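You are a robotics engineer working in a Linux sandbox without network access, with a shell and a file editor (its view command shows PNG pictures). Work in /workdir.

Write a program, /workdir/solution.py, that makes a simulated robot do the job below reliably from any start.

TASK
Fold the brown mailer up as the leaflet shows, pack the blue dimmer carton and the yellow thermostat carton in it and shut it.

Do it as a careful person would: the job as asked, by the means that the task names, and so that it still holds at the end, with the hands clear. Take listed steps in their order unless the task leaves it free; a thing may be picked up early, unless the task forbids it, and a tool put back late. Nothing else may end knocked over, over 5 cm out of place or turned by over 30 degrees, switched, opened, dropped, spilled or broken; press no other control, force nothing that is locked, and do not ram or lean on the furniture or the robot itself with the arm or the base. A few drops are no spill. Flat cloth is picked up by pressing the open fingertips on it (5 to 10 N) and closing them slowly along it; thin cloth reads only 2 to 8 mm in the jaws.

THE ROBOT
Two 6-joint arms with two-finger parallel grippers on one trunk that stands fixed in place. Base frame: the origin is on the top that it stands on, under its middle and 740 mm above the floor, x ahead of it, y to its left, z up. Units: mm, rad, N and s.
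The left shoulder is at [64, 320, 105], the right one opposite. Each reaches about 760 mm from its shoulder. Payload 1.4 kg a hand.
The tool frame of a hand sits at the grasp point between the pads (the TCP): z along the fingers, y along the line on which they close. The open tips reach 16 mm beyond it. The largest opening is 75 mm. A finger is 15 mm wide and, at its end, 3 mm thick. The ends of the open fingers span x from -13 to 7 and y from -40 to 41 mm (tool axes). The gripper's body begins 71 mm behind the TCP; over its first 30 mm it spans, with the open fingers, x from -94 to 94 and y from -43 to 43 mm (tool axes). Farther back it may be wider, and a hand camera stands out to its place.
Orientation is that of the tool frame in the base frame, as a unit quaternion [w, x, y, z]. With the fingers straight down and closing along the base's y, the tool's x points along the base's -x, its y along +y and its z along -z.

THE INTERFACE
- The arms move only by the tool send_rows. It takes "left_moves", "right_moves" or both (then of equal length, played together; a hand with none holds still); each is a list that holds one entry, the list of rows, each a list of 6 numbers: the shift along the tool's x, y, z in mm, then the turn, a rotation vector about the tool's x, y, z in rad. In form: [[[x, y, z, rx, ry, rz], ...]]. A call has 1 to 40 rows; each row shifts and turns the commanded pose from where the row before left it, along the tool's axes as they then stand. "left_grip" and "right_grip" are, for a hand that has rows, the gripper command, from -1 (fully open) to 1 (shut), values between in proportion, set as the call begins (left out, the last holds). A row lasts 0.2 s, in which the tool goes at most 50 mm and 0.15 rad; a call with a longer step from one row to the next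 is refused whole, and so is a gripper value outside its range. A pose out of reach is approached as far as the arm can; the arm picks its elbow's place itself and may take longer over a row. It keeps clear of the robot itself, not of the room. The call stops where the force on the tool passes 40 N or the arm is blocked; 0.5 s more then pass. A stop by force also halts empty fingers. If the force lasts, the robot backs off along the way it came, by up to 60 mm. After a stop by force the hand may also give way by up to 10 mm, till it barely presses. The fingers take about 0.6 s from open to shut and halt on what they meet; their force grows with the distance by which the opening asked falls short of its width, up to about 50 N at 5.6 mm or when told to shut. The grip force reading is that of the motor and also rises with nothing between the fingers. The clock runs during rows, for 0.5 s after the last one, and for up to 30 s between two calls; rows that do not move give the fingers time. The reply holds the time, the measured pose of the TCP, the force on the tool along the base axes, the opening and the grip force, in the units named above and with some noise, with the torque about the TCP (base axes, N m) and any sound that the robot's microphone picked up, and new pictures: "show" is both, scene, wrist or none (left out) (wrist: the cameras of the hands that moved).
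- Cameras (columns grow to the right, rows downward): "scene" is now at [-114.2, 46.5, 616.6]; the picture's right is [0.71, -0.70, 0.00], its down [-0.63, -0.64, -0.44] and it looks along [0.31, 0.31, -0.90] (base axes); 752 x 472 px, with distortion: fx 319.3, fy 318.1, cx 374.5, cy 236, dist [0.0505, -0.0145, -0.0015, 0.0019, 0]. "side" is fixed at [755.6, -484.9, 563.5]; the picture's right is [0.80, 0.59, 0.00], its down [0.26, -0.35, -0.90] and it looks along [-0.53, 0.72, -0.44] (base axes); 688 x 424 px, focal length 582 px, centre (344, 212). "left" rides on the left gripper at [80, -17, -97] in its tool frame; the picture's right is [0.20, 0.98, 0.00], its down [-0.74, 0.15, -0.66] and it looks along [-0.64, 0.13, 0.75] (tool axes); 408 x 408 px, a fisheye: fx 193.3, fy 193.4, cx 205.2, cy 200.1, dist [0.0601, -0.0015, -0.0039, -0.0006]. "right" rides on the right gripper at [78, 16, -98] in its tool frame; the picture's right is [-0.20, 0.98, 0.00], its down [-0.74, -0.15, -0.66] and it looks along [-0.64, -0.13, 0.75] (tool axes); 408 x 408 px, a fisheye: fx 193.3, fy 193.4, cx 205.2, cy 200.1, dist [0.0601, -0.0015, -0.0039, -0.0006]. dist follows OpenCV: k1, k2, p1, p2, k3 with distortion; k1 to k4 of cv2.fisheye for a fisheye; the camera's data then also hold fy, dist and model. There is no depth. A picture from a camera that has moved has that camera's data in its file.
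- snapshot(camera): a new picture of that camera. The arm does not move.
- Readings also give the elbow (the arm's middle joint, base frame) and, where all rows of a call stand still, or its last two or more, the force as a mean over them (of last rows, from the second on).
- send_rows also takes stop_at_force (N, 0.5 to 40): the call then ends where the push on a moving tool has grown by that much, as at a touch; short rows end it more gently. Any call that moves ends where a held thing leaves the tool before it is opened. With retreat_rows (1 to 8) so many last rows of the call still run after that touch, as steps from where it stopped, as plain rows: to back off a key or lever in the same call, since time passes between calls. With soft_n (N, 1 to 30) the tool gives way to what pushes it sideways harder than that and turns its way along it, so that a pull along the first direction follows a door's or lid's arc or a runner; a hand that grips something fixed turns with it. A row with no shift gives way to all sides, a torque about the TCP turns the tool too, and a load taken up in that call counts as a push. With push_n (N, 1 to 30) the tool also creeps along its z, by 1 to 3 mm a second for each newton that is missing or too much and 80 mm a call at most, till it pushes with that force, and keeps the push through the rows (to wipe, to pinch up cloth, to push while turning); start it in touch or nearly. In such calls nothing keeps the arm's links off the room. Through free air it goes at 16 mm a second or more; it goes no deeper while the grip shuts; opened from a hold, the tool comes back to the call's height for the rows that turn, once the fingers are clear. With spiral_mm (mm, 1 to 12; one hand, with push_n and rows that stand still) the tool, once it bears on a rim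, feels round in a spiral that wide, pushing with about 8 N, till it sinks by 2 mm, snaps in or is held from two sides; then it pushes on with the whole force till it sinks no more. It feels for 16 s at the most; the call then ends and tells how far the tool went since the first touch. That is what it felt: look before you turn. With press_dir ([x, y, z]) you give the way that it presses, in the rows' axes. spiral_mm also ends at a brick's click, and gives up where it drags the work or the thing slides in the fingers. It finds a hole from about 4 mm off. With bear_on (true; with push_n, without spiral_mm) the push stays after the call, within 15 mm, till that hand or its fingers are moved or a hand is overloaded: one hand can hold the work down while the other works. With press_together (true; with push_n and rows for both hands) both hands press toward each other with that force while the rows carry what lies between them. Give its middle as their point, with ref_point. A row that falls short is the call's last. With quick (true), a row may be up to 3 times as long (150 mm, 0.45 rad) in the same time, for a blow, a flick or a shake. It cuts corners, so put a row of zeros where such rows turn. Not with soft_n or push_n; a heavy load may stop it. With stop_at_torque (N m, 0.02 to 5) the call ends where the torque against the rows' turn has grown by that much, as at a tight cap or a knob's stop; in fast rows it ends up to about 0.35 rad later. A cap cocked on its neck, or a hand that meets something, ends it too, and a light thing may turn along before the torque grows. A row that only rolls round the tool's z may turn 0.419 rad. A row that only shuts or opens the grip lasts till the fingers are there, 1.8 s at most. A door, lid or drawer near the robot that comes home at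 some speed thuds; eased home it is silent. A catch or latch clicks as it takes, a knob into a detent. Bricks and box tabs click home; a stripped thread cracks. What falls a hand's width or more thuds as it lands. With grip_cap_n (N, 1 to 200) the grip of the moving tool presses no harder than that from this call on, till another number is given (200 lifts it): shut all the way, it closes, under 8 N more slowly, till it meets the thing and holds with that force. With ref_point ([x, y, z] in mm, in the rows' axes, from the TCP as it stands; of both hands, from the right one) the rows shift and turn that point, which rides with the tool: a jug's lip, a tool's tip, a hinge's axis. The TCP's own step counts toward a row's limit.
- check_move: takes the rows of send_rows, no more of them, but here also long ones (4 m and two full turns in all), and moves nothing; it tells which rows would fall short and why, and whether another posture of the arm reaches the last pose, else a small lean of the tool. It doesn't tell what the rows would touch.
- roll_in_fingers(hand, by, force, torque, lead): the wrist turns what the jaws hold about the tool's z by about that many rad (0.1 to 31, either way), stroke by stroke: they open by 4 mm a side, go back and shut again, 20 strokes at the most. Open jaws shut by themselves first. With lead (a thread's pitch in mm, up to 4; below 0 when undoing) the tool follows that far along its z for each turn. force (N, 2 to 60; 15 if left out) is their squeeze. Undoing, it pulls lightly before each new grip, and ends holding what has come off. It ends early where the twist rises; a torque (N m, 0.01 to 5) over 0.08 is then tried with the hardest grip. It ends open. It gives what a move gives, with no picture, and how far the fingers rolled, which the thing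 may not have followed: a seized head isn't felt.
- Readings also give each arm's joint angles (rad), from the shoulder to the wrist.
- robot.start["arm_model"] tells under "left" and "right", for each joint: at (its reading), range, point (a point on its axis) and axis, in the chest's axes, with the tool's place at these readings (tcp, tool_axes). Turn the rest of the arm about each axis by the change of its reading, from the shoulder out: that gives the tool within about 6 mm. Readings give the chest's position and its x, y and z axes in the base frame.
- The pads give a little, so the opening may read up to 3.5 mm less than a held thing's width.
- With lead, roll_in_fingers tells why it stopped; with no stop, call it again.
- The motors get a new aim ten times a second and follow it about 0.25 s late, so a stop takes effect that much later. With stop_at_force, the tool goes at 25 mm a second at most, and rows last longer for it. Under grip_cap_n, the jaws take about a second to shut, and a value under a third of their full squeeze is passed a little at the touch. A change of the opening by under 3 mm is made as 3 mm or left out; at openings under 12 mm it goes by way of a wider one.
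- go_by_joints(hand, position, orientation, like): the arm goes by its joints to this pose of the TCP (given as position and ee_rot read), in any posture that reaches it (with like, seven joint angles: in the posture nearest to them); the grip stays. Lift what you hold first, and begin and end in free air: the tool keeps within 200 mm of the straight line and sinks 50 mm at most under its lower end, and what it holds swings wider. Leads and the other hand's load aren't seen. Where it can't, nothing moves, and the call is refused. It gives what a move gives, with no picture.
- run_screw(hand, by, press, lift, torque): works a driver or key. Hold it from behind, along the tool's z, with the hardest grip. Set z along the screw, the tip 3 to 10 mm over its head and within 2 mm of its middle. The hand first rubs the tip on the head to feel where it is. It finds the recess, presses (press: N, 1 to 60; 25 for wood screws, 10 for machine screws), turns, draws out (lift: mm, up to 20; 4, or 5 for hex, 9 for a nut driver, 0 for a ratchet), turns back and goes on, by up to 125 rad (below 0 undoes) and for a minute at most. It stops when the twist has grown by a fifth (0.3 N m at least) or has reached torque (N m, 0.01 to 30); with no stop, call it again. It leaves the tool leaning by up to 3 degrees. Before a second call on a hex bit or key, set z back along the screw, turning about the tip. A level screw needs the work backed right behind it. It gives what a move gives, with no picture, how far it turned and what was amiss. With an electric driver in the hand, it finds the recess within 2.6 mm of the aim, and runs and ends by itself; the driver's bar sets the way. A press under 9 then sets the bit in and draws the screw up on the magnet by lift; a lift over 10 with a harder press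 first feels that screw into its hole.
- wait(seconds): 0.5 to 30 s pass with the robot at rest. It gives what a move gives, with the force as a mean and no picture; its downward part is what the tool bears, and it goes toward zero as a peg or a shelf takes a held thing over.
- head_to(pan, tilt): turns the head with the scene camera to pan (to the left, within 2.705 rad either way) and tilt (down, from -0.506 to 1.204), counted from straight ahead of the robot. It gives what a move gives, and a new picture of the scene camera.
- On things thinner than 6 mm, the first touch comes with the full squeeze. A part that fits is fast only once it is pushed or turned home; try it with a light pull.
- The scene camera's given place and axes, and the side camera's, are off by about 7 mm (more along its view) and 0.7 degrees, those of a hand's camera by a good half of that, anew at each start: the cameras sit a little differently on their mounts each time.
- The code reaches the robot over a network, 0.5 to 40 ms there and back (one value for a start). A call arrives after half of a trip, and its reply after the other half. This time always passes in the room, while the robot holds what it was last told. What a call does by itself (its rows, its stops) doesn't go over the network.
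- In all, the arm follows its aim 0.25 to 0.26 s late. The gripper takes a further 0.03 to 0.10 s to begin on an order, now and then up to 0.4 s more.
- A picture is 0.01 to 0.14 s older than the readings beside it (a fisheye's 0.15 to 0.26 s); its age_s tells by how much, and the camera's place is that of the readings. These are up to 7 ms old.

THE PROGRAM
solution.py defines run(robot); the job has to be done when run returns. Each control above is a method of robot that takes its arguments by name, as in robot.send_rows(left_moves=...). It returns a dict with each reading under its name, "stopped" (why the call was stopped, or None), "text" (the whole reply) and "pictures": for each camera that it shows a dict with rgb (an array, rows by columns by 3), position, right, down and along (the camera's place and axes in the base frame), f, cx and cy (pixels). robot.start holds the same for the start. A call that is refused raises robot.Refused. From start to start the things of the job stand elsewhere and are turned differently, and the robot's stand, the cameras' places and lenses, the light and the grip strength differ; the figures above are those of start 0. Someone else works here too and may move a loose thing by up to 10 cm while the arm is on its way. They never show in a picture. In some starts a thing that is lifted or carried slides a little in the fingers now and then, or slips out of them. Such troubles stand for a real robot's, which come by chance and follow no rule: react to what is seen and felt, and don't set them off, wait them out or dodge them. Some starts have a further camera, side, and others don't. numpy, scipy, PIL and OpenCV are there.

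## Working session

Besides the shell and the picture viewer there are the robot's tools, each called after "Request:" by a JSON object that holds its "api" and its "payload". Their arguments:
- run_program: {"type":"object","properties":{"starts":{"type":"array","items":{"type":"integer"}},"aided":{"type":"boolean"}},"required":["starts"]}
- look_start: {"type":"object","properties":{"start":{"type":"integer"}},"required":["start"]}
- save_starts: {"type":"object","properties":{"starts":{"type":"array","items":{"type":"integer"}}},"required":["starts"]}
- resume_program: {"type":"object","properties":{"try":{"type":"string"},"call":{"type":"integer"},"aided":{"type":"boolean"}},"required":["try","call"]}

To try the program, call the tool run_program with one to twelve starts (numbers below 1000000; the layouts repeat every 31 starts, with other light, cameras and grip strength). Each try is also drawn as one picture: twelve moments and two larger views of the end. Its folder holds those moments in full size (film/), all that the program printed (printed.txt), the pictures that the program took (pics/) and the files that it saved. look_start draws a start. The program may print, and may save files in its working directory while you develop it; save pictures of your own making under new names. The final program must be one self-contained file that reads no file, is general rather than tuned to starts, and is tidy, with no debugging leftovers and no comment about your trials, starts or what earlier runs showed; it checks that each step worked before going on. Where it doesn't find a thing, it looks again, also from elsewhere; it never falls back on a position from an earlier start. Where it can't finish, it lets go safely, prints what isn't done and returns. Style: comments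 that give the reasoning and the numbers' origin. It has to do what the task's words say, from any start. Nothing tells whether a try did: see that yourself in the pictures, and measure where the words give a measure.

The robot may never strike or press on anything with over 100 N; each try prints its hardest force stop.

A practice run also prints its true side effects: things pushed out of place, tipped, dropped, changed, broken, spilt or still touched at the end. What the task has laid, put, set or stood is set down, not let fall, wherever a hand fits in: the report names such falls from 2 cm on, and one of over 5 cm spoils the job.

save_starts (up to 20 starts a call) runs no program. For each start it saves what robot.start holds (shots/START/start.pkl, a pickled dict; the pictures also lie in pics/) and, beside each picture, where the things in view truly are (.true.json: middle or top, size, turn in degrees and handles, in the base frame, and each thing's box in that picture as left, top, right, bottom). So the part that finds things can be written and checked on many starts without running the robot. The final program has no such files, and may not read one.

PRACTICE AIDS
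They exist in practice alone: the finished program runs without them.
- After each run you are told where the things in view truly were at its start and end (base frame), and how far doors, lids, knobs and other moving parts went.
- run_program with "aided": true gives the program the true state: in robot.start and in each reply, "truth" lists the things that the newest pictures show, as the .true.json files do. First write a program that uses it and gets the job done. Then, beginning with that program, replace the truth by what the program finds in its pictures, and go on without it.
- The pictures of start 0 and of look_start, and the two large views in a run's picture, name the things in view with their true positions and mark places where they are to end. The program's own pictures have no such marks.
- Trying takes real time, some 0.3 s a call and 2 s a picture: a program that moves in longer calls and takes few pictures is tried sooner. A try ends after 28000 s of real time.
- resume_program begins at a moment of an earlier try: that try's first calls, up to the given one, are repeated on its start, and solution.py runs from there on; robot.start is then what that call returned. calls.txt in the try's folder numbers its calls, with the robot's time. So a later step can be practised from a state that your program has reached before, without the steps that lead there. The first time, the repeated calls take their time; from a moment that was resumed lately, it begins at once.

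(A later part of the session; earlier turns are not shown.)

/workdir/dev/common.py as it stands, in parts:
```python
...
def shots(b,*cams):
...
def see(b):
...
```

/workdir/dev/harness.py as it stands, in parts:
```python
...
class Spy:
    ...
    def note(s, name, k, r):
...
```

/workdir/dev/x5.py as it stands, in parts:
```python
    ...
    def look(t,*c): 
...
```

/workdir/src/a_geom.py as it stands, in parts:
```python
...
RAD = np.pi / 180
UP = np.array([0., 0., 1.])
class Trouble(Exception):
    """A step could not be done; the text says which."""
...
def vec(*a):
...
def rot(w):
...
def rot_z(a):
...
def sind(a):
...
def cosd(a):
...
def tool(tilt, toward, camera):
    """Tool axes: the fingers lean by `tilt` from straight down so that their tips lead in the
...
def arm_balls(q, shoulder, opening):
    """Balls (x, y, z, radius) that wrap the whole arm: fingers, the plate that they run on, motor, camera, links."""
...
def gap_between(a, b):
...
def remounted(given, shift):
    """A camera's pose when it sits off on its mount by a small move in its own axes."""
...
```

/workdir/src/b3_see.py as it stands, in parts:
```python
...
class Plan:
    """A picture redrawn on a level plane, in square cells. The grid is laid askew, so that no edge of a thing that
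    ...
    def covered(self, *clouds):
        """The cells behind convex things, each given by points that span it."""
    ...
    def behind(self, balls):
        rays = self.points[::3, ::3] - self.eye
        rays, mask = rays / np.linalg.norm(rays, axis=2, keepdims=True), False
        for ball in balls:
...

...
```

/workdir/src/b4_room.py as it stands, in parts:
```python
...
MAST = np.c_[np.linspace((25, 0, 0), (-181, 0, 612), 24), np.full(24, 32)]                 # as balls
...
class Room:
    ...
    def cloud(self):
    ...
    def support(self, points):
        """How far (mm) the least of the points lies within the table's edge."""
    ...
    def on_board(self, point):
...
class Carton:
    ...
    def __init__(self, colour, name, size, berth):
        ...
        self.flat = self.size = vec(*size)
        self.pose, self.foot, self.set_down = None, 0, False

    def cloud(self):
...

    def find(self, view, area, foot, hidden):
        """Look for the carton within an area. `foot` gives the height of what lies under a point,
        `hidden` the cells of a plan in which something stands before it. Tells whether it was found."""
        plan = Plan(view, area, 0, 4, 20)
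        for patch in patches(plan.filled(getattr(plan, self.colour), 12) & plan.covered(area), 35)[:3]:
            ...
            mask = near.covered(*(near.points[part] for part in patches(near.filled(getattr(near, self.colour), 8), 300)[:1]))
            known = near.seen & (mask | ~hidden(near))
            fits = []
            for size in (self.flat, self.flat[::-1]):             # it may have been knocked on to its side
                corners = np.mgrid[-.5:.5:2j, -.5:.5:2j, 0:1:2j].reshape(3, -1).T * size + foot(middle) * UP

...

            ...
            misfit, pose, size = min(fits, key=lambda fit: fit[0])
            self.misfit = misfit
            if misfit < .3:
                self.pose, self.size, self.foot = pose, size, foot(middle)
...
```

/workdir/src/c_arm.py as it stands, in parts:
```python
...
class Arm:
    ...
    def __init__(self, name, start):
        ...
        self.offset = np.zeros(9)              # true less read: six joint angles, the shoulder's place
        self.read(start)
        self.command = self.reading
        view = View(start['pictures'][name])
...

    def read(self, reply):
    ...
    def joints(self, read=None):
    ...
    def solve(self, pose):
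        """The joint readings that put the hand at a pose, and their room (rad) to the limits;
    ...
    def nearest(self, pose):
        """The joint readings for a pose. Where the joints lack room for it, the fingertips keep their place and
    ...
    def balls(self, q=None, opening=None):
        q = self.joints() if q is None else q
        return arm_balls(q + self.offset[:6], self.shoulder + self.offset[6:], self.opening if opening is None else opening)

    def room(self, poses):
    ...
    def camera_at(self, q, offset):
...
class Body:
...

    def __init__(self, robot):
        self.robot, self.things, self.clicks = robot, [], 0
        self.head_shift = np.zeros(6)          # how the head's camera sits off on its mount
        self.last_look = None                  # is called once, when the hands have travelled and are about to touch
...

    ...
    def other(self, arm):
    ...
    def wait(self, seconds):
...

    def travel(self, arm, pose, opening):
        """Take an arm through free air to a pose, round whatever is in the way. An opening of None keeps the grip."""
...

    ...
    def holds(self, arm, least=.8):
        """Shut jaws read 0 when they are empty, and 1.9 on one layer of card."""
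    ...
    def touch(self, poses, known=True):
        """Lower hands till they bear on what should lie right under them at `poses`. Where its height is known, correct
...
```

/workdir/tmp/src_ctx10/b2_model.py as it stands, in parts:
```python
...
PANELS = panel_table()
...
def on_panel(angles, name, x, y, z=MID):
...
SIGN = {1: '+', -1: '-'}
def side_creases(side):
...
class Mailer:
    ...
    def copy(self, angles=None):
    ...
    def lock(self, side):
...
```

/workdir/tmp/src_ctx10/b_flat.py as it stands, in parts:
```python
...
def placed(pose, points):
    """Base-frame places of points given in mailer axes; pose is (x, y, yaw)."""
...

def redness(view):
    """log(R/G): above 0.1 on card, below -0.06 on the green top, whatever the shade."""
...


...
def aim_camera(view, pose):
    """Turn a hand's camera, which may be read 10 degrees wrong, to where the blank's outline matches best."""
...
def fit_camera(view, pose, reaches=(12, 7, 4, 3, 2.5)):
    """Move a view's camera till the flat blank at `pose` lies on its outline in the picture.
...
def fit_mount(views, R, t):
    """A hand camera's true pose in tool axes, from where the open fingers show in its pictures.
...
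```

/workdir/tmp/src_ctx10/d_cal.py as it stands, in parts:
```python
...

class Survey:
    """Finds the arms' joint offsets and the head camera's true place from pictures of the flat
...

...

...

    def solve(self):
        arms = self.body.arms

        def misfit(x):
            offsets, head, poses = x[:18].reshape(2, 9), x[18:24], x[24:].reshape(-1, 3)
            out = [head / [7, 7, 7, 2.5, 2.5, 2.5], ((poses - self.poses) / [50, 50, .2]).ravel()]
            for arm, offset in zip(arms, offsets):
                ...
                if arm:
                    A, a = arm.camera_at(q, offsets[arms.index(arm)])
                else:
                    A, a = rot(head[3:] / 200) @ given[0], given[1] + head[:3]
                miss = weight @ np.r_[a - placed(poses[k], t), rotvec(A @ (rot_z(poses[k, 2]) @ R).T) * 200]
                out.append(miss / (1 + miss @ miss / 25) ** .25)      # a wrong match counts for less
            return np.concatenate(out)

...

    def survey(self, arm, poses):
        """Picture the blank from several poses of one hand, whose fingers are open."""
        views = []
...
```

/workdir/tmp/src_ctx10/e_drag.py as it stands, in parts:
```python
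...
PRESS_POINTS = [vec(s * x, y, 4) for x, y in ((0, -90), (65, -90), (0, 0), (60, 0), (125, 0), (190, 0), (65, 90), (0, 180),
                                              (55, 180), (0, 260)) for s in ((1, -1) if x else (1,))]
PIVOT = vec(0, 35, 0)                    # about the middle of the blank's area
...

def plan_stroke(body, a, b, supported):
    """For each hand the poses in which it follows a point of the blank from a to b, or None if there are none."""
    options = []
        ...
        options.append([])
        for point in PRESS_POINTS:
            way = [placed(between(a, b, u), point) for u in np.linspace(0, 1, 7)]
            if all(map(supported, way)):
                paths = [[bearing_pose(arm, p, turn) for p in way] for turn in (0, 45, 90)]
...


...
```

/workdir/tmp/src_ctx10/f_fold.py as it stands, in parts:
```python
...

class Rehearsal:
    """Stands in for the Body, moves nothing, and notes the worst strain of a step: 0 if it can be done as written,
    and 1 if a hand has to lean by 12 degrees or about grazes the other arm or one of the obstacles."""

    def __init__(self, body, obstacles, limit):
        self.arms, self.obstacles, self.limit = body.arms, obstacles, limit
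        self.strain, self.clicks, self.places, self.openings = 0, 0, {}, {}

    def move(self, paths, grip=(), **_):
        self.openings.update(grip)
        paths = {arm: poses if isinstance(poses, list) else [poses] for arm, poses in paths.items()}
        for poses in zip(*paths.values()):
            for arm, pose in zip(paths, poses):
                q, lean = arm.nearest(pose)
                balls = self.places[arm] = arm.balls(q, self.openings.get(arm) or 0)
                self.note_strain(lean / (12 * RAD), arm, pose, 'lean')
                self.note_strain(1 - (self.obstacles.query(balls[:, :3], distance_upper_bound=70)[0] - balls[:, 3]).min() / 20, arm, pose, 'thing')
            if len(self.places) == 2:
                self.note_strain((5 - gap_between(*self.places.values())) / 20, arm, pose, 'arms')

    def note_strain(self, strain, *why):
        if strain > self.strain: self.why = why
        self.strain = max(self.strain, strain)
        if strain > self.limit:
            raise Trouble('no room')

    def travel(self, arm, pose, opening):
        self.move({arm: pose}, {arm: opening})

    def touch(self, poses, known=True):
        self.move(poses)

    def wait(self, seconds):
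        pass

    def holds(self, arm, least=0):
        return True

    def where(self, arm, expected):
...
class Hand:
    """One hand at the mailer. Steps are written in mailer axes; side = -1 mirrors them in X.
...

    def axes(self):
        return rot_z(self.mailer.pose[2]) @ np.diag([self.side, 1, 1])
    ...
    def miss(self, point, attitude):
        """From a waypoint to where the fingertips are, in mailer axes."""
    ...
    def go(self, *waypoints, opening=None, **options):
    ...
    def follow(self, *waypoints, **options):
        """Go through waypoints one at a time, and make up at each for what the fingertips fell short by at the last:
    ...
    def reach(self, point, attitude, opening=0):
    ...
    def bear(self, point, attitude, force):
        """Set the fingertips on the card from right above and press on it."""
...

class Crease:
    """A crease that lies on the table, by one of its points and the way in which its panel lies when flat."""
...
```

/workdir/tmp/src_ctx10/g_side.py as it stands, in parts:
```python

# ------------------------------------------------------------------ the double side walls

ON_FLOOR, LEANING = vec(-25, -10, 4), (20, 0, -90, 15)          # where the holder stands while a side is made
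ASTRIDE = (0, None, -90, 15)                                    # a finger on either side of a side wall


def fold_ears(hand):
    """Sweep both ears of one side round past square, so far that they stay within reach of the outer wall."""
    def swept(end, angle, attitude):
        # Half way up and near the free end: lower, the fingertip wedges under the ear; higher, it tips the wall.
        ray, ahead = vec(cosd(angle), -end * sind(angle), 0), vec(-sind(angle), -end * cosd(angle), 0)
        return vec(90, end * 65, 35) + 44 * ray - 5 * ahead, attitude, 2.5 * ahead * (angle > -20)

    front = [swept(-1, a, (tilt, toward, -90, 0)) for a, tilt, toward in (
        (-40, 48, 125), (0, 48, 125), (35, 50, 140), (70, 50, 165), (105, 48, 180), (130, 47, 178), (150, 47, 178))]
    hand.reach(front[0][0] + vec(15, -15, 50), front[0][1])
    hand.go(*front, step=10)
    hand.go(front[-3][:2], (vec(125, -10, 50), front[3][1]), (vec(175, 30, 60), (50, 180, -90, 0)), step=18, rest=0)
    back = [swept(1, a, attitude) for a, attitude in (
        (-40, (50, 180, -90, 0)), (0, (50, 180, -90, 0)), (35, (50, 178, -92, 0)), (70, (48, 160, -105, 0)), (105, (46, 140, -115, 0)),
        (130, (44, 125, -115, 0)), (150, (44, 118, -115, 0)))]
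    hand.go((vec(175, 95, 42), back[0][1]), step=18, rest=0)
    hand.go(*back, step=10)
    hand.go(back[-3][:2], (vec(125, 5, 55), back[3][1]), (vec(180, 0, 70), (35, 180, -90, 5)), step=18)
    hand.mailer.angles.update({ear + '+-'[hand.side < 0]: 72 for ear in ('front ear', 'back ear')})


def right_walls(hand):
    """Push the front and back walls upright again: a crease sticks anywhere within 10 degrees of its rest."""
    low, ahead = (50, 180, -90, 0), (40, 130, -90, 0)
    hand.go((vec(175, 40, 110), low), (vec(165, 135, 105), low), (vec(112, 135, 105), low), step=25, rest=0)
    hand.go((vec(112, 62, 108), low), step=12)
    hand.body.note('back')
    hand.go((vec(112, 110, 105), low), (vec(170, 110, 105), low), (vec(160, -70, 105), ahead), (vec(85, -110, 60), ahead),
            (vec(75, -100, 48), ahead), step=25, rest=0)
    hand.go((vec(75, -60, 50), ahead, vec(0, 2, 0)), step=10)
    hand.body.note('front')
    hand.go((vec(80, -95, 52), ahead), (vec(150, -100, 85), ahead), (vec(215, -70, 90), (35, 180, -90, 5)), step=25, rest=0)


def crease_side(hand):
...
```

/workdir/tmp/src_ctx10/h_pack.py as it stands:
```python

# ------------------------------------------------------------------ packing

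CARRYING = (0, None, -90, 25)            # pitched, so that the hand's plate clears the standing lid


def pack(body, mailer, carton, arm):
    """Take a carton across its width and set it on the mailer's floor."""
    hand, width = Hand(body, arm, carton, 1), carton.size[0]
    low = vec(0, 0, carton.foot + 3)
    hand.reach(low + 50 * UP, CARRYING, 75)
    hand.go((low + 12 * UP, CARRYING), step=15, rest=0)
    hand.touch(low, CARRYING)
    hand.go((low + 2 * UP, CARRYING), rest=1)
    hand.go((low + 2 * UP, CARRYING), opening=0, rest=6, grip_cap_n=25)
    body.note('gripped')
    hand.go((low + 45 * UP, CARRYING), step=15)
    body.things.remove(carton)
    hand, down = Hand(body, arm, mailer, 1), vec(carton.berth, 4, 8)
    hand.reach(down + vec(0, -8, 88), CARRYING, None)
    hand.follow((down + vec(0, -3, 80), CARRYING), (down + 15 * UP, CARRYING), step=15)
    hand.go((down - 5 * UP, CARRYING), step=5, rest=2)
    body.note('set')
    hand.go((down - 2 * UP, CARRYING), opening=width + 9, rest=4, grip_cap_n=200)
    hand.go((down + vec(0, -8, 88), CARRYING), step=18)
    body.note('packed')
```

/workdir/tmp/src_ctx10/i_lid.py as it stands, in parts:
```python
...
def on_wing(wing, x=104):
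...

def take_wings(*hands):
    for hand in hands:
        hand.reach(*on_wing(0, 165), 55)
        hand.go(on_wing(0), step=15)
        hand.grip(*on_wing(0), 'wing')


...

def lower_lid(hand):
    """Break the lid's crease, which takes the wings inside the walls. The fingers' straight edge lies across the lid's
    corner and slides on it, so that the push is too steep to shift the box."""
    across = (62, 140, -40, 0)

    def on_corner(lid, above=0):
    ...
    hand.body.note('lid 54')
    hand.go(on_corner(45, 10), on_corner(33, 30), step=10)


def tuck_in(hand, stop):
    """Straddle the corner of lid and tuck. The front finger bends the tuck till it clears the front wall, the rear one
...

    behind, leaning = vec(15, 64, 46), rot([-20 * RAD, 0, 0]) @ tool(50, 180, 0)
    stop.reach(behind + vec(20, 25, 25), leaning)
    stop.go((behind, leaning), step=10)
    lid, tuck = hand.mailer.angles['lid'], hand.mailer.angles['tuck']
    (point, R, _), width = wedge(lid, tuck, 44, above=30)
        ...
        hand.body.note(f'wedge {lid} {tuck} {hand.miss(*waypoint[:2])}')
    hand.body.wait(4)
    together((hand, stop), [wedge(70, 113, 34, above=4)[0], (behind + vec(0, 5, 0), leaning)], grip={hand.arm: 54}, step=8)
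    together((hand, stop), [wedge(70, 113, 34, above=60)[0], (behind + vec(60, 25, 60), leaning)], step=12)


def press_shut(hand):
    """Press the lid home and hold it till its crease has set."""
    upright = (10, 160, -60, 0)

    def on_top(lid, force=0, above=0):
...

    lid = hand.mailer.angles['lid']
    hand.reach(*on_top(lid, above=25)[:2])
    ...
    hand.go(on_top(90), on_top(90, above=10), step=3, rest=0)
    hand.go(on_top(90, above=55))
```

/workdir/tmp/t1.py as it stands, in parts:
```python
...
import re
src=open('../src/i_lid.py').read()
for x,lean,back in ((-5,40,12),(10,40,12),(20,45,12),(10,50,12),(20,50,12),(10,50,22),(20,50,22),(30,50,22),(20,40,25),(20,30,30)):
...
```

```bash
cd /workdir; for r in 053 047; do echo "## $r"; awk '/^def ex\(r\)/,0' runs/${r}_start8/solution.py | cut -c1-260; cut -c1-200 runs/${r}_start8/out.txt | sed -E 's/ (l|r)(iw|wt)=[0-9]+//g' | head -14; done; grep -h "twisted 10\|released" runs/04[89]*/out.txt runs/05[01]*/out.txt | cut -c1-220 | head
```

```text
## 053
def ex(r):
    b=resume(r); L,R=b.arms; b.cams=[]; real=type(r._r).__name__!='Fake'; b.who='l'
    holder,hand=Hand(b,L,b.M,1),Hand(b,R,b.M,1)
    holder.reach(ON_FLOOR+vec(-10,0,85),LEANING); holder.bear(ON_FLOOR,LEANING,-25*UP)
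    hand.go((vec(200,0,115),(45,180,-90,0))); right_walls(hand)
    holder.go((ON_FLOOR,LEANING),(ON_FLOOR+vec(-10,0,85),LEANING))
    b.mark()
    draw_walls(holder); b.note('held','side'); b.mark(); b.who='r'
    roll_side(hand)
run=main(ex)
231 back: l [-31.5 -10.6   3.8] e[49.6 41.6 49.1] F[-0.9  0.4 19.4] w0 | M[291.0, -1.0] -90.0 t0 bw=88 fw=67 lbe=74 lfe=80 rbe=76 rlw=6 row=20
234 front: l [-31.6 -11.6   3.8] e[49.5 41.6 49.1] F[-0.5  1.7 18.9] w0 | M[292.0, -1.0] -90.0 t0 bw=81 fw=92 lbe=74 lfe=80 rbe=76 rfe=78
STATE 237
240 follow [-98.   4.  50.] lag [-0.4  2.  -2.2]: l [-97.6   1.5  52.8] e[ 0.4 -2.5  2.8] F[-1.3  0.5  1.2] w44 | M[292.0, -1.0] -90.0 t0 bw=81 fw=81 lbe=74 lfe=80 rfe=78 row=10
242 follow [-96.   4.  20.] lag [-0.1  2.6 -2.6]: l [-96.3   3.2  20.5] e[ 0.1 -2.7  2.7] F[ 0.5 -0.   0.4] w44 | M[292.0, -1.0] -90.0 t0 bw=81 fw=81 lbe=74 lfe=80 rfe=78 row=10
243 round ears: l [-96.3   3.2  20.5] e[ 0.1 -2.7  2.7] F[ 0.5 -0.   0.4] w44 | M[292.0, -1.0] -90.0 t0 bw=81 fw=81 lbe=74 lfe=80 rfe=78 row=10
246 gripped: l [-93.7   3.5  17.8] e[-0.6 -3.1  0.4] F[-3.4 -2.4 -0.7] w16 | M[292.0, -3.0] -90.0 t0 bw=81 fw=81 lbe=81 lfe=81 rfe=78 row=10
248 drawn: l [-96.1   4.7  14.9] e[-0.1 -2.2  3.5] F[1.6 1.6 2.8] w3 | M[295.0, -6.0] -88.0 t0 bw=81 fw=81 lbe=86 lfe=85 rfe=78 row=10
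250 drawn: l [-96.    4.2  13.1] e[-0.  -1.7  7.7] F[0.8 0.2 6.3] w3 | M[296.0, -6.0] -88.0 t0 bw=82 fw=82 lbe=86 lfe=86 rfe=78 row=10
252 drawn: l [-95.3   5.5   7.5] e[ 0.6 -0.5  8.1] F[0.8 0.  4.1] w3 | M[296.0, -6.0] -88.0 t0 bw=87 fw=88 lbe=87 lfe=87 rfe=78 row=10
255 held: l [-94.9   6.9   7.2] e[ 1.  -0.7 13.7] F[ 0.6 -0.6 10.4] w2 | M[296.0, -6.0] -87.0 t1 bw=87 fw=88 lbe=87 lfe=87 rfe=78 row=10
STATE 256
260 follow [140.1 -15.   30.6] lag [-0.1 -0.9  2.5]: r [141.5 -11.5  27.4] e[  9.9   1.5 -17.5] F[ 4.8 -2.2 -2.6] w0 | M[296.0, -5.0] -88.0 t2 bw=87 fw=88 lbe=90 lfe=89 low=2 rbe=76 rfe=78 row=
262 follow [127.3 -15.   44.8] lag [-3.4 -0.6  9.1]: r [137.8 -12.9  36.6] e[ 14.1   2.3 -24. ] F[ 5.4 -0.9 -4.4] w0 | M[298.0, 0.0] -89.0 t3 bw=86 fw=87 lbe=92 lfe=92 low=3 rbe=78 rfe=79 row=3
## 047
def ex(r):
    b=resume(r); L,R=b.arms; b.cams=[]; real=type(r._r).__name__!='Fake'; b.who='l'
    raise_front_wall(b,b.M,1); b.note('done'); park(b,L)
    if real: see(b)
    dump(r,b); b.who='r'
    if b.M.angles['front']<60: return
    carry(b,b.M,1,vec(290,0,270*RAD)); park(b); b.note('done'); see(b); dump(r,b)
run=main(ex)
101 held: l [ -49.4 -154.1   37.1] e[ 2.6 -0.1  0.6] F[ 0.8 -0.4  0.3] w0 | M[287.0, -20.0] -165.0 t0 bw=78 fw=28 lbe=-13 rbe=-13
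104 follow [-52.  -99.2  31.3] lag [-1.7 -1.8 -1.8]: l [-49.9 -96.9  33.6] e[  5.5  -8.1 -12.3] F[-7.4  1.8 -4.4] w0 | M[287.0, -20.0] -165.0 t0 bw=78 fw=46 rbe=-13
106 follow [-52.  -86.6  43.3] lag [-3.5 -2.1 -1.6]: l [-47.4 -88.4  43. ] e[  8.4 -14.8 -21. ] F[ 2.4 -4.4 -3.6] w0 | M[288.0, -21.0] -166.0 t1 bw=78 fw=58 rbe=-13
108 follow [-52.  -70.6  50.2] lag [-1.4  0.8  1.6]: l [-48.6 -81.5  46.2] e[  4.7 -16.7 -20. ] F[ 1.8 -5.  -2.4] w0 | M[290.0, -24.0] -168.0 t0 bw=78 fw=66 rbe=-13
110 follow [-52.  -53.3  51.3] lag [1.2 2.4 2.7]: l [-48.5 -65.6  49.9] e[  0.5 -14.5 -12.8] F[-4.2 -4.4  0.4] w0 | M[291.0, -26.0] -169.0 t0 bw=78 fw=86 rbe=-13
112 follow [-52.  -36.6  46.3] lag [-3.3  4.4  5.3]: l [-40.7 -48.9  43. ] e[  4.5 -10.4  -6.2] F[ 1.9 -4.4  0.9] w0 | M[291.0, -26.0] -169.0 t0 bw=78 fw=108 rbe=-13
114 follow [-52.  -24.5  37.8] lag [-6.9  6.2  8.1]: l [-42.8 -36.6  34.3] e[ 4.7 -5.6  1.8] F[ 1.  -4.7  2.7] w0 | M[291.0, -26.0] -169.0 t0 bw=78 fw=128 lbe=-13 rbe=-13
116 pressed: l [-43.3 -29.   21.7] e[-21.4  28.5  58.5] F[-0.3 -9.3 19.3] w0 | M[291.0, -26.0] -169.0 t0 bw=78 fw=149 lbe=-13 lfe=-34 rbe=-13 rfe=-34
119 done: l [ -35.4 -160.5   77. ] e[ 3.1  0.3 -1.7] F[ 0.3  0.1 -0.7] w0 | M[291.0, -26.0] -169.0 t0 bw=78 fw=81 lfe=-16 rbe=-13 rfe=-16
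STATE 121
125 gripped: r [ 46.3 -65.1  33.1] e[ 0.6  0.8 -3. ] F[0.8 0.3 0.1] w2 | M[292.0, -27.0] -169.0 t0 bw=78 fw=80 lfe=-16 rbe=-13 rfe=-16
127 turned: r [ 43.7 -63.9  36.5] e[-0.3  1.8 -1.5] F[-1.1 -0.2 -0.5] w2 | M[291.0, -1.0] -90.0 t1 bw=78 fw=79 lfe=-16 rbe=-13 rfe=-16
132 done: r [399.9 -57.2 109.9] e[ 0.9  3.8 -0.1] F[-0.5  1.1 -2.2] w75 | M[291.0, -1.0] -90.0 t0 lbe=-13 lfe=-16 rbe=-13 rfe=-16
STATE 133
201 released: r [179.5  -7.4 102.3] e[-0.7  1.4 -4.8] F[-0.6  1.2 -0.8] w45 | M[291.0, -2.0] -91.0 t0 bw=68 fw=71 lbe=-12 lfe=-15 rbe=76 rfe=79 riw=44 row=19 rwt=6
202 twisted 10 112: r [147.7 -10.9  42.9] e[0.  1.1 1. ] F[-3.   0.9  2.6] w2 | M[291.0, -1.0] -90.0 t0 bw=80 fw=81 lbe=-12 lfe=-15 rbe=76 rfe=79 riw=29 row=11 rwt=72
206 released: r [179.  -10.5 102.4] e[-1.1  1.5 -4.7] F[-0.4  0.2 -1.4] w45 | M[291.0, -2.0] -90.0 t0 bw=80 fw=81 lbe=-12 lfe=-15 rbe=76 rfe=79 riw=13 row=20 rwt=34
```

```bash
cd /workdir; python3 - <<'E'
def sub(f,a,b,n=1):
    s=open(f).read(); assert a in s,(f,a); open(f,'w').write(s.replace(a,b) if n==0 else s.replace(a,b,n))
def cut(f,a,b,new):
    s=open(f).read(); i=s.index(a); j=s.index(b,i) if b else len(s); open(f,'w').write(s[:i]+new+s[j:])

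# ---- survey
f='src/d_cal.py'
cut(f,'class Survey:','    def solve(self):','''# Ahead, aside and high (mm); tilt, its direction, and roll (degrees). They differ in all three wrist joints.
SURVEY_POSES = ((50, 0, 100, 10, 0, 0), (20, 70, 70, 30, -50, 40), (80, -50, 80, 25, 70, 70),
                (60, 60, 100, 15, 60, -10), (0, -40, 60, 35, -20, 20), (70, 0, 70, 15, -70, 70))


def survey_pose(arm, blank, number):
    """A pose from which a hand's camera sees the blank; it is made less extreme till the arm can take it."""
    dx, dy, z, tilt, toward, roll = SURVEY_POSES[number % len(SURVEY_POSES)]
    x, y, _ = placed(blank.pose, PIVOT)
    point = vec(np.clip(x, 200, 260) + dx, arm.side * np.clip(arm.side * y + dy, -260, 80), z)
    azimuth = np.arctan2(*(point - arm.shoulder)[1::-1]) / RAD
    for ease in np.linspace(0, .85, 6):
        pose = point, tool(tilt + 30 * ease, azimuth + arm.side * toward * (1 - ease), 180 + arm.side * roll * (1 - ease))
        if arm.solve(pose)[1] > .1:
            break
    return pose


class Survey:
    """Finds the arms' joint offsets and the head camera's true place from pictures of the flat
    blank: it is a large, flat target of known shape that every camera can see."""

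    def __init__(self, body):
        self.body, self.poses, self.looks = body, [], []

    def count(self, arm):
        return sum(look[0] is arm for look in self.looks)

    def enter(self, pose, head_view, shots):
        """Take in the pictures of the blank at one place; `shots` has each arm's views with their joint angles.
        Gives the blank's pose as it then turns out."""
        self.poses.append(pose)
        self.add(head_view)
        for arm, views in shots.items():
            if arm.mount is arm.given_mount and views:
                arm.mount = fit_mount([view for view, _ in views], *arm.mount)
            for view, q in views:
                view.R, view.t = arm.camera_at(q, arm.offset)
                if self.count(arm) < 2:
                    aim_camera(view, self.poses[-1])
                self.add(view, arm, q)
        return self.poses[-1].copy()

    def add(self, view, arm=None, q=None):
        pose = self.poses[-1]
        info = fit_camera(view, pose)
        if info is not None:
            # Edges are found to some 0.7 px; the joints' play lets a hand's camera wander by 1.2 mm more.
            spread = np.linalg.inv(info + np.eye(6) * 1e-4) * .5 + np.eye(6) * (1.5 if arm else .1)
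            back = rot_z(-pose[2])
            self.looks.append((arm, q, view.given, len(self.poses) - 1, back @ view.R, back @ (view.t - placed(pose, [0, 0, 0])),
                               np.linalg.cholesky(np.linalg.inv(spread)).T))
            self.solve()

''')
sub(f,'''                if arm:
                    A, a = arm.camera_at(q, offsets[arms.index(arm)])
                else:
                    A, a = rot(head[3:] / 200) @ given[0], given[1] + head[:3]
''','''                A, a = arm.camera_at(q, offsets[arms.index(arm)]) if arm else remounted(given, head)
''')
sub(f,'self.head_shift','self.body.head_shift',0)
cut(f,'\n    def survey(self',None,'')
sub(f,'[7, 7, 7, 2.5, 2.5, 2.5]','[6, 6, 10, 2.5, 2.5, 2.5]')

# ---- arm with a load
f='src/c_arm.py'
sub(f,"        self.read(start)\n","        self.load = None                       # the carton that it holds\n        self.read(start)\n")
sub(f,'''        return arm_balls(q + self.offset[:6], self.shoulder + self.offset[6:], self.opening if opening is None else opening)
''','''        balls = arm_balls(q + self.offset[:6], self.shoulder + self.offset[6:], self.opening if opening is None else opening)
        return np.vstack([balls, [*balls[:4, :3].mean(0), 40]]) if self.load else balls
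''')

# ---- strokes
f='src/e_drag.py'
sub(f,'def plan_stroke(body, a, b, supported):','def plan_stroke(body, room, points, a, b):')
sub(f,'follows a point of the blank','follows one of the points of the blank')
sub(f,'for point in PRESS_POINTS:','for point in points:')
sub(f,'if all(map(supported, way)):','if room.support(way) > 25:')

# ---- rehearsal, hand
f='src/f_fold.py'
cut(f,'class Rehearsal:','    def travel(self','''class Rehearsal:
    """Stands in for the Body, moves nothing, and notes the worst strain of a step. That is 0 if it can be done as written,
    and 1 if a hand has to lean by 12 degrees, or if hand or card all but touch something or leave the table."""

    def __init__(self, body, room, obstacles, limit):
        self.arms, self.other, self.room, self.obstacles, self.limit = body.arms, body.other, room, obstacles, limit
        self.strain, self.clicks, self.places, self.openings = 0, 0, {}, {}

    def suffer(self, strain):
        self.strain = max(self.strain, strain)
        if strain > self.limit:
            raise Trouble('no room')

    def gaps(self, points):
        return self.obstacles.query(points, distance_upper_bound=70)[0]

    def lay(self, mailer):
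        """The mailer lies there, and the hands are away. The finished box is pressed on near its back wall."""
        cloud, self.places = mailer.cloud(), {}
        self.suffer((45 - self.room.support([placed(mailer.pose, (0, 40, 0)) if len(mailer.locked) == 2 else cloud.mean(0)])) / 40)
        self.suffer(1.5 - self.gaps(cloud).min() / 20)
        self.suffer(.75 - np.linalg.norm(cloud - MAST[0, :3], axis=1).min() / 80)

    def move(self, paths, grip=(), **_):
        self.openings.update(grip)
        paths = {arm: poses if isinstance(poses, list) else [poses] for arm, poses in paths.items()}
        for poses in zip(*paths.values()):
            for arm, pose in zip(paths, poses):
                if -1 < pose[0][2] < 5:
                    self.suffer((30 - self.room.support([pose[0]])) / 25)
                q, lean = arm.nearest(pose)
                self.suffer(lean / (12 * RAD))
                balls = self.places[arm] = arm.balls(q, self.openings.get(arm) or 0)
                self.suffer(1 - (self.gaps(balls[:, :3]) - balls[:, 3]).min() / 20)
            if len(self.places) == 2:
                self.suffer((5 - gap_between(*self.places.values())) / 20)

''')
sub(f,'''    def axes(self):''','''    def partner(self):
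        return Hand(self.body, self.body.other(self.arm), self.mailer, self.side)

    def axes(self):''')
sub(f,'''class Crease:''','''def hand_at(body, mailer, side):
    """The hand that works on one side of the mailer, when its lid is away from the robot."""
    return Hand(body, body.arms[side > 0], mailer, side)


class Crease:''')

# ---- sides
open('src/g_side.py','w').write('''

# ------------------------------------------------------------------ the double side walls

ASTRIDE = (0, None, -90, 15)                                    # a finger on either side of a side wall


@contextmanager
def floor_held(holder):
    """A hand bears on the floor meanwhile. It leans away, since two upright hands need 175 mm between them."""
    point, leaning = vec(-25, -10, 4), (20, 0, -90, 15)
    holder.reach(point + vec(-10, 0, 85), leaning)
    holder.bear(point, leaning, -25 * UP)
    yield
    holder.go((point, leaning), (point + vec(-10, 0, 85), leaning))


@contextmanager
def walls_drawn(holder):
    """A hand holds both long walls upright meanwhile. At rest they may stand 10 degrees open, and then the ears' corners
    are too high for the side wall to close over. Both far ears fit in one grip, and stroked down they pull the walls in."""
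    across = (0, None, -90, 27)
    holder.reach(vec(-99, 4, 90), across, 48)
    lag = holder.follow((vec(-99, 4, 50), across), (vec(-96, 4, 22), across), step=15)
    holder.go((vec(-91, 4, 22) + lag, across), opening=0, rest=6, grip_cap_n=6)
    holder.body.note('gripped ears')
    holder.go((vec(-91, 4, 2) + lag, across), step=3, rest=2)
    holder.go((vec(-91, 4, -2) + lag, across), opening=0, rest=4, grip_cap_n=200)
    holder.body.note('drawn')
    yield
    holder.go((vec(-95, 4, 14), across), opening=40, rest=2)
    holder.go((vec(-98, 4, 90), across))


@contextmanager
def wall_held(holder):
    """A hand grips the finished side wall meanwhile, and bears down on it."""
    point, across = vec(-90, -12, 35), (0, None, -90, 32)
    holder.reach(point + 55 * UP, across, 40)
    holder.go((point, across), step=15, rest=0)
    holder.grip(point, across, 'side wall')
    holder.go((point, across, -10 * UP))
    yield
    holder.go((point, across), opening=30, rest=2)
    holder.go((point + 55 * UP, across))


def fold_ears(body, mailer, side):
    """Sweep both ears of one side round past square, so far that they stay within reach of the outer wall."""
    def swept(end, angle, attitude):
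        # Half way up and near the free end: lower, the fingertip wedges under the ear; higher, it tips the wall.
        ray, ahead = vec(cosd(angle), -end * sind(angle), 0), vec(-sind(angle), -end * cosd(angle), 0)
        return vec(90, end * 65, 35) + 44 * ray - 5 * ahead, attitude, 2.5 * ahead * (angle > -20)

    front = [swept(-1, a, (tilt, toward, -90, 0)) for a, tilt, toward in (
        (-40, 48, 125), (0, 48, 125), (35, 50, 140), (70, 50, 165), (105, 48, 180), (130, 47, 178), (150, 47, 178))]
    back = [swept(1, a, attitude) for a, attitude in (
        (-40, (50, 180, -90, 0)), (0, (50, 180, -90, 0)), (35, (50, 178, -92, 0)), (70, (48, 160, -105, 0)), (105, (46, 140, -115, 0)),
        (130, (44, 125, -115, 0)), (150, (44, 118, -115, 0)))]
    hand = hand_at(body, mailer, side)
    hand.reach(front[0][0] + vec(15, -15, 50), front[0][1])
    with floor_held(hand.partner()):
        hand.go(*front, step=10, rest=12)
        body.note('front ear')
        hand.go(front[-3][:2], (vec(125, -10, 50), front[3][1]), (vec(175, 30, 60), back[0][1]), (vec(175, 95, 42), back[0][1]), step=18, rest=0)
        hand.go(*back, step=10, rest=12)
        body.note('back ear')
        hand.go(back[-3][:2], (vec(125, 5, 55), back[3][1]), (vec(180, 0, 70), (35, 180, -90, 5)), step=18)
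    mailer.angles.update(dict.fromkeys(side_creases(side)[:2], 82))


def right_walls(body, mailer, side):
    """Push the front and back walls upright again: a crease sticks anywhere within 18 degrees short of its rest."""
    hand, low, ahead = hand_at(body, mailer, side), (50, 180, -90, 0), (40, 130, -90, 0)
    hand.reach(vec(165, 135, 105), low)
    with floor_held(hand.partner()):
        hand.go((vec(112, 135, 105), low), rest=0)
        hand.go((vec(112, 62, 108), low), step=12)
        body.note('back')
        hand.go((vec(112, 110, 105), low), (vec(170, 110, 105), low), (vec(160, -70, 105), ahead), (vec(85, -110, 60), ahead),
                (vec(75, -100, 48), ahead), rest=0)
        hand.go((vec(75, -60, 50), ahead, vec(0, 2, 0)), step=10)
        body.note('front')
        hand.go((vec(80, -95, 52), ahead), (vec(130, -110, 85), ahead), rest=0)
    mailer.angles.update(back=86, front=86)


def crease_side(body, mailer, side):
    """Break the two creases at the top of a side wall, which would be too stiff to roll: lift the side flap, take it
    by the inner wall and bend that up. A thrust along the outer wall makes the farther crease give as well."""
    outer, inner, upright = Crease((93.3, -12), (1, 0)), Crease((161, -12), (1, 0)), (4, 180, -90, 3)

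    def gripped(lift, angle):
        return outer.at(lift, 67) + outer.ray(angle) * 31, (90 - angle, 180, -90, 8)

    hand = hand_at(body, mailer, side)
    hand.reach(inner.at(0, 85) + 45 * UP, upright)
    with floor_held(hand.partner()):
        prise(hand, inner, 62, upright, 52, 11, 3)
        body.note('prised')
        take_edge(hand, inner, 62, gripped(0, 38)[1], 31, 'inner wall')
        for lift, angle, thrust in ((12, 55, 6), (25, 75, 15), (38, 95, 15), (48, 110, 12), (30, 112, 0), (10, 112, 0)):
            hand.go((*gripped(lift, angle), -outer.ray(lift) * thrust), step=10)
            body.note(f'twisted {lift} {angle}')
        point, attitude = gripped(22, 76)
        hand.go((point, attitude), step=12, rest=0)
        hand.go((point + vec(20, 0, 0), attitude), opening=45, rest=2)
        hand.go((point + vec(40, 0, 45), attitude))
    mailer.angles.update(zip(side_creases(side)[2:], (20, 30, 20)))


def roll_over(hand):
    """Push the outer wall up; then one finger keeps it there, and the other rolls the inner wall down over the ears."""
    outer, low = Crease((93.3, -15), (1, 0)), (50, 180, -90, 8)
    hand.go((outer.at(0, 90) + 14 * UP, low), (outer.at(0, 76) + 9 * UP, low), (outer.at(0, 56) + 9 * UP, low), step=10, rest=0)
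    hand.go(*(outer.push(a, 55, low, 4) for a in (35, 55, 72)), (vec(116, -15, 70), low), (vec(106, -15, 84), low), step=10)
    hand.body.note('up')
    # The jaws open with the leading finger on the inner wall, which yields; on the outer wall it would stick. That finger
    # stays within 20 mm of the wall's top at first: there the first of the two creases bears much the greater moment.
    for opening, x, z, tilt, push, down in ((34, 130, 58, 45, 1, 0), (34, 105, 57, 45, 5, 3), (34, 96, 50, 45, 4, 8), (30, 96, 46, 33, 3, 9),
                                            (30, 96, 42, 22, 3, 8), (48, 95, 38, 14, 3, 2), (36, 95, 26, 8, 3, 2), (24, 96, 16, 3, 0, 0)):
        hand.go((vec(x, -15, z), (tilt, 180, -90, 15), vec(-push, 0, -down)), opening=opening, step=8, rest=2)
        hand.body.note(f'rolled {opening} {z}')


def latch(hand):
    """Get the inner wall's two tabs into their slots, and tell whether they clicked. A hard pinch brings them over the
    slots, but jams the wall; a light one, stroked down, draws them in; a press on the wall's top sends them home."""
    def at(z):
        return vec(90, -15, z), ASTRIDE

    clicks = hand.body.clicks
    for _ in range(3):
        hand.go(at(21), step=15, rest=0)
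        hand.go(at(21), opening=0, rest=5)
        hand.go(at(21), opening=0, rest=3, grip_cap_n=7)
        hand.go(at(-2), step=3, rest=2)
        hand.body.note('stroked')
        hand.go(at(12), opening=30, rest=2, grip_cap_n=200)
        hand.go(at(85), rest=0)
        hand.go(at(78), opening=0, rest=2)
        hand.go(at(66), (*at(66), -18 * UP), step=5, rest=2)
        hand.body.note('pressed')
        hand.go(at(66), at(90), step=15)
        if hand.body.clicks > clicks or hand.body.rehearses:
            return True
        hand.go(at(90), opening=55, rest=2)
    return False


def roll_side(body, mailer, side):
    hand = hand_at(body, mailer, side)
    hand.reach(vec(218, -15, 52), (50, 180, -90, 8))
    with (wall_held if mailer.locked else walls_drawn)(hand.partner()):
        roll_over(hand)
        if latch(hand):
            mailer.lock(side)
''')
sub('src/f_fold.py','''    def __init__(self, body, room, obstacles, limit):''','''    rehearses = True

    def __init__(self, body, room, obstacles, limit):''')
sub('src/c_arm.py','''    def __init__(self, robot):
        self.robot, self.things''','''    rehearses = False

    def __init__(self, robot):
        self.robot, self.things''')

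# ---- cartons
f='src/b4_room.py'
sub(f,"self.pose, self.foot, self.set_down = None, 0, False","self.pose, self.foot, self.packed = None, 0, False")
cut(f,'    def find(self, view','        plan = Plan(view, area, 0, 4, 20)','''    def lies_in(self, mailer):
        return self.pose is not None and (abs(within(mailer.pose, self.pose * (1, 1, 0))[:2]) < (68, 36)).all()

    def find(self, view, area, room, mailer):
        """Look for the carton within an area, and tell whether it was found."""
        front_wall = placed(mailer.pose, [on_panel(mailer.angles, 'front', x, y) for x, y in PANELS['front'][3]])
''')
sub(f,'''            known = near.seen & (mask | ~hidden(near))
''','''            known = near.seen & (mask | ~(near.behind(view.balls) | near.covered(front_wall)))
            foot = 3 if (abs(within(mailer.pose, middle)[:2]) < (93, 59)).all() else 8 * room.on_board(middle)
''')
sub(f,'foot(middle)','foot',0)
sub(f,"            self.misfit = misfit\n","")
sub('src/b_flat.py','''def redness(view):''','''def within(pose, points):
    return (np.asarray(points, float) - vec(pose[0], pose[1], 0)) @ rot_z(pose[2])


def redness(view):''')
sub('src/b3_see.py','''rays, mask = rays / np.linalg.norm(rays, axis=2, keepdims=True), False''','''rays, mask = rays / np.linalg.norm(rays, axis=2, keepdims=True), np.zeros(rays.shape[:2], bool)''')

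open('src/h_pack.py','w').write('''

# ------------------------------------------------------------------ packing

CARRYING = (0, None, -90, 25)            # pitched, so that the hand's plate clears the standing lid


def over_carton(body, carton, arm):
    """Bring the open hand over a carton, and give it."""
    hand = Hand(body, arm, carton, 1)
    hand.reach(vec(0, 0, 92 if carton.foot == 3 else 62), CARRYING, min(carton.size[0] + 26, 75))
    return hand


def take_carton(hand, carton):
    """Grip a carton across its width, 2 mm over what it stands on; that is felt, since it tells how low to set it down."""
    body, low = hand.body, vec(0, 0, carton.foot + 1)
    hand.follow((low + 42 * UP, CARRYING), step=15)
    body.touch({hand.arm: hand.pose(low, CARRYING)}, known=False)
    low = low + hand.miss(low, CARRYING)[2] * UP
    body.note('landed')
    if low[2] > carton.foot + 11:
        raise Trouble(f'the fingers came down on the {carton.name}')
    hand.go((low + 2 * UP, CARRYING), opening=0, rest=7, grip_cap_n=25)
    body.note('gripped')
    if not body.holds(hand.arm, carton.size[0] - 6):
        raise Trouble(f'the fingers missed the {carton.name}')
    hand.arm.load = carton
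    hand.go((vec(0, 0, 92 if carton.foot == 3 else 50), CARRYING), step=15)


def set_down(hand, point):
    """Lower the hand's carton till it stands at a point, and let go of it."""
    body, carton, low = hand.body, hand.arm.load, point + 3 * UP
    lag = hand.follow((low + 76 * UP, CARRYING), (low + 20 * UP, CARRYING), step=15) * (1, 1, 0)
    hand.go((low + lag - 6 * UP, CARRYING), step=5, rest=2)
    body.note('set')
    if hand.miss(low, CARRYING)[2] > 13:
        hand.go((low + 85 * UP, CARRYING), step=15)
        raise Trouble(f'the {carton.name} does not go down')
    hand.go((low + lag - 2 * UP, CARRYING), opening=carton.size[0] + 9, rest=4, grip_cap_n=200)
    hand.arm.load = None
    hand.go((low + vec(0, -8, 88), CARRYING), step=18)
''')

# ---- lid steps
f='src/i_lid.py'
sub(f,'''def take_wings(*hands):
    for hand in hands:
        hand.reach(*on_wing(0, 165), 55)
        hand.go(on_wing(0), step=15)
        hand.grip(*on_wing(0), 'wing')
''','''def take_wing(hand):
    angle = min(hand.mailer.angles['wing' + SIGN[hand.side]], 60)
    hand.reach(*on_wing(angle, 165), 55)
    hand.go(on_wing(angle), step=15)
    hand.grip(*on_wing(angle), 'wing')
''')
sub(f,'''def lower_lid(hand):''','''def fold_lid_flaps(body, mailer):
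    hands = [hand_at(body, mailer, side) for side in (1, -1)]
    take_wing(hands[1])
    if mailer.angles['tuck'] < 35:
        crease_tuck(hands[0])
    take_wing(hands[0])
    fold_wings(hands)


def lower_lid(body, mailer):''')
sub(f,"    across = (62, 140, -40, 0)\n","    hand, across = hand_at(body, mailer, 1), (62, 140, -40, 0)\n")
sub(f,"    hand.go(on_corner(45, 10), on_corner(33, 30), step=10)\n","    hand.go(on_corner(45, 10), on_corner(33, 30), step=10)\n    mailer.angles['lid'] = 34\n")
sub(f,"def tuck_in(hand, stop):","def tuck_in(body, mailer):")
sub(f,"    behind, leaning = vec(15, 64, 46)","    hand, stop = (hand_at(body, mailer, side) for side in (1, -1))\n    behind, leaning = vec(15, 64, 46)")
sub(f,"(behind + vec(60, 25, 60), leaning)], step=12)\n","(behind + vec(60, 25, 60), leaning)], step=12)\n    mailer.angles.update(lid=68, tuck=106)\n")
sub(f,"def press_shut(hand):","def press_shut(body, mailer):")
sub(f,"    upright = (10, 160, -60, 0)\n","    hand, upright = hand_at(body, mailer, 1), (10, 160, -60, 0)\n")
sub(f,"    hand.go(on_top(90, above=55))\n","    hand.go(on_top(90, above=55))\n    mailer.angles.update(lid=90, tuck=91)\n")
sub(f,"hand.mailer.angles['lid'], hand.mailer.angles['tuck']","mailer.angles['lid'], mailer.angles['tuck']")
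sub(f,"lid = hand.mailer.angles['lid']","lid = mailer.angles['lid']")
sub(f,"hand.body.wait(4)","body.wait(4)")
E
grep -n "PIVOT =" src/*.py; sed -n '/^def take_carton/,/^def set_down/p' src/h_pack.py | head -5
```

```text
src/e_drag.py:8:PIVOT = vec(0, 35, 0)                    # about the middle of the blank's area
def take_carton(hand, carton):
    """Grip a carton across its width, 2 mm over what it stands on; that is felt, since it tells how low to set it down."""
    body, low = hand.body, vec(0, 0, carton.foot + 1)
    hand.follow((low + 42 * UP, CARRYING), step=15)
    body.touch({hand.arm: hand.pose(low, CARRYING)}, known=False)
```

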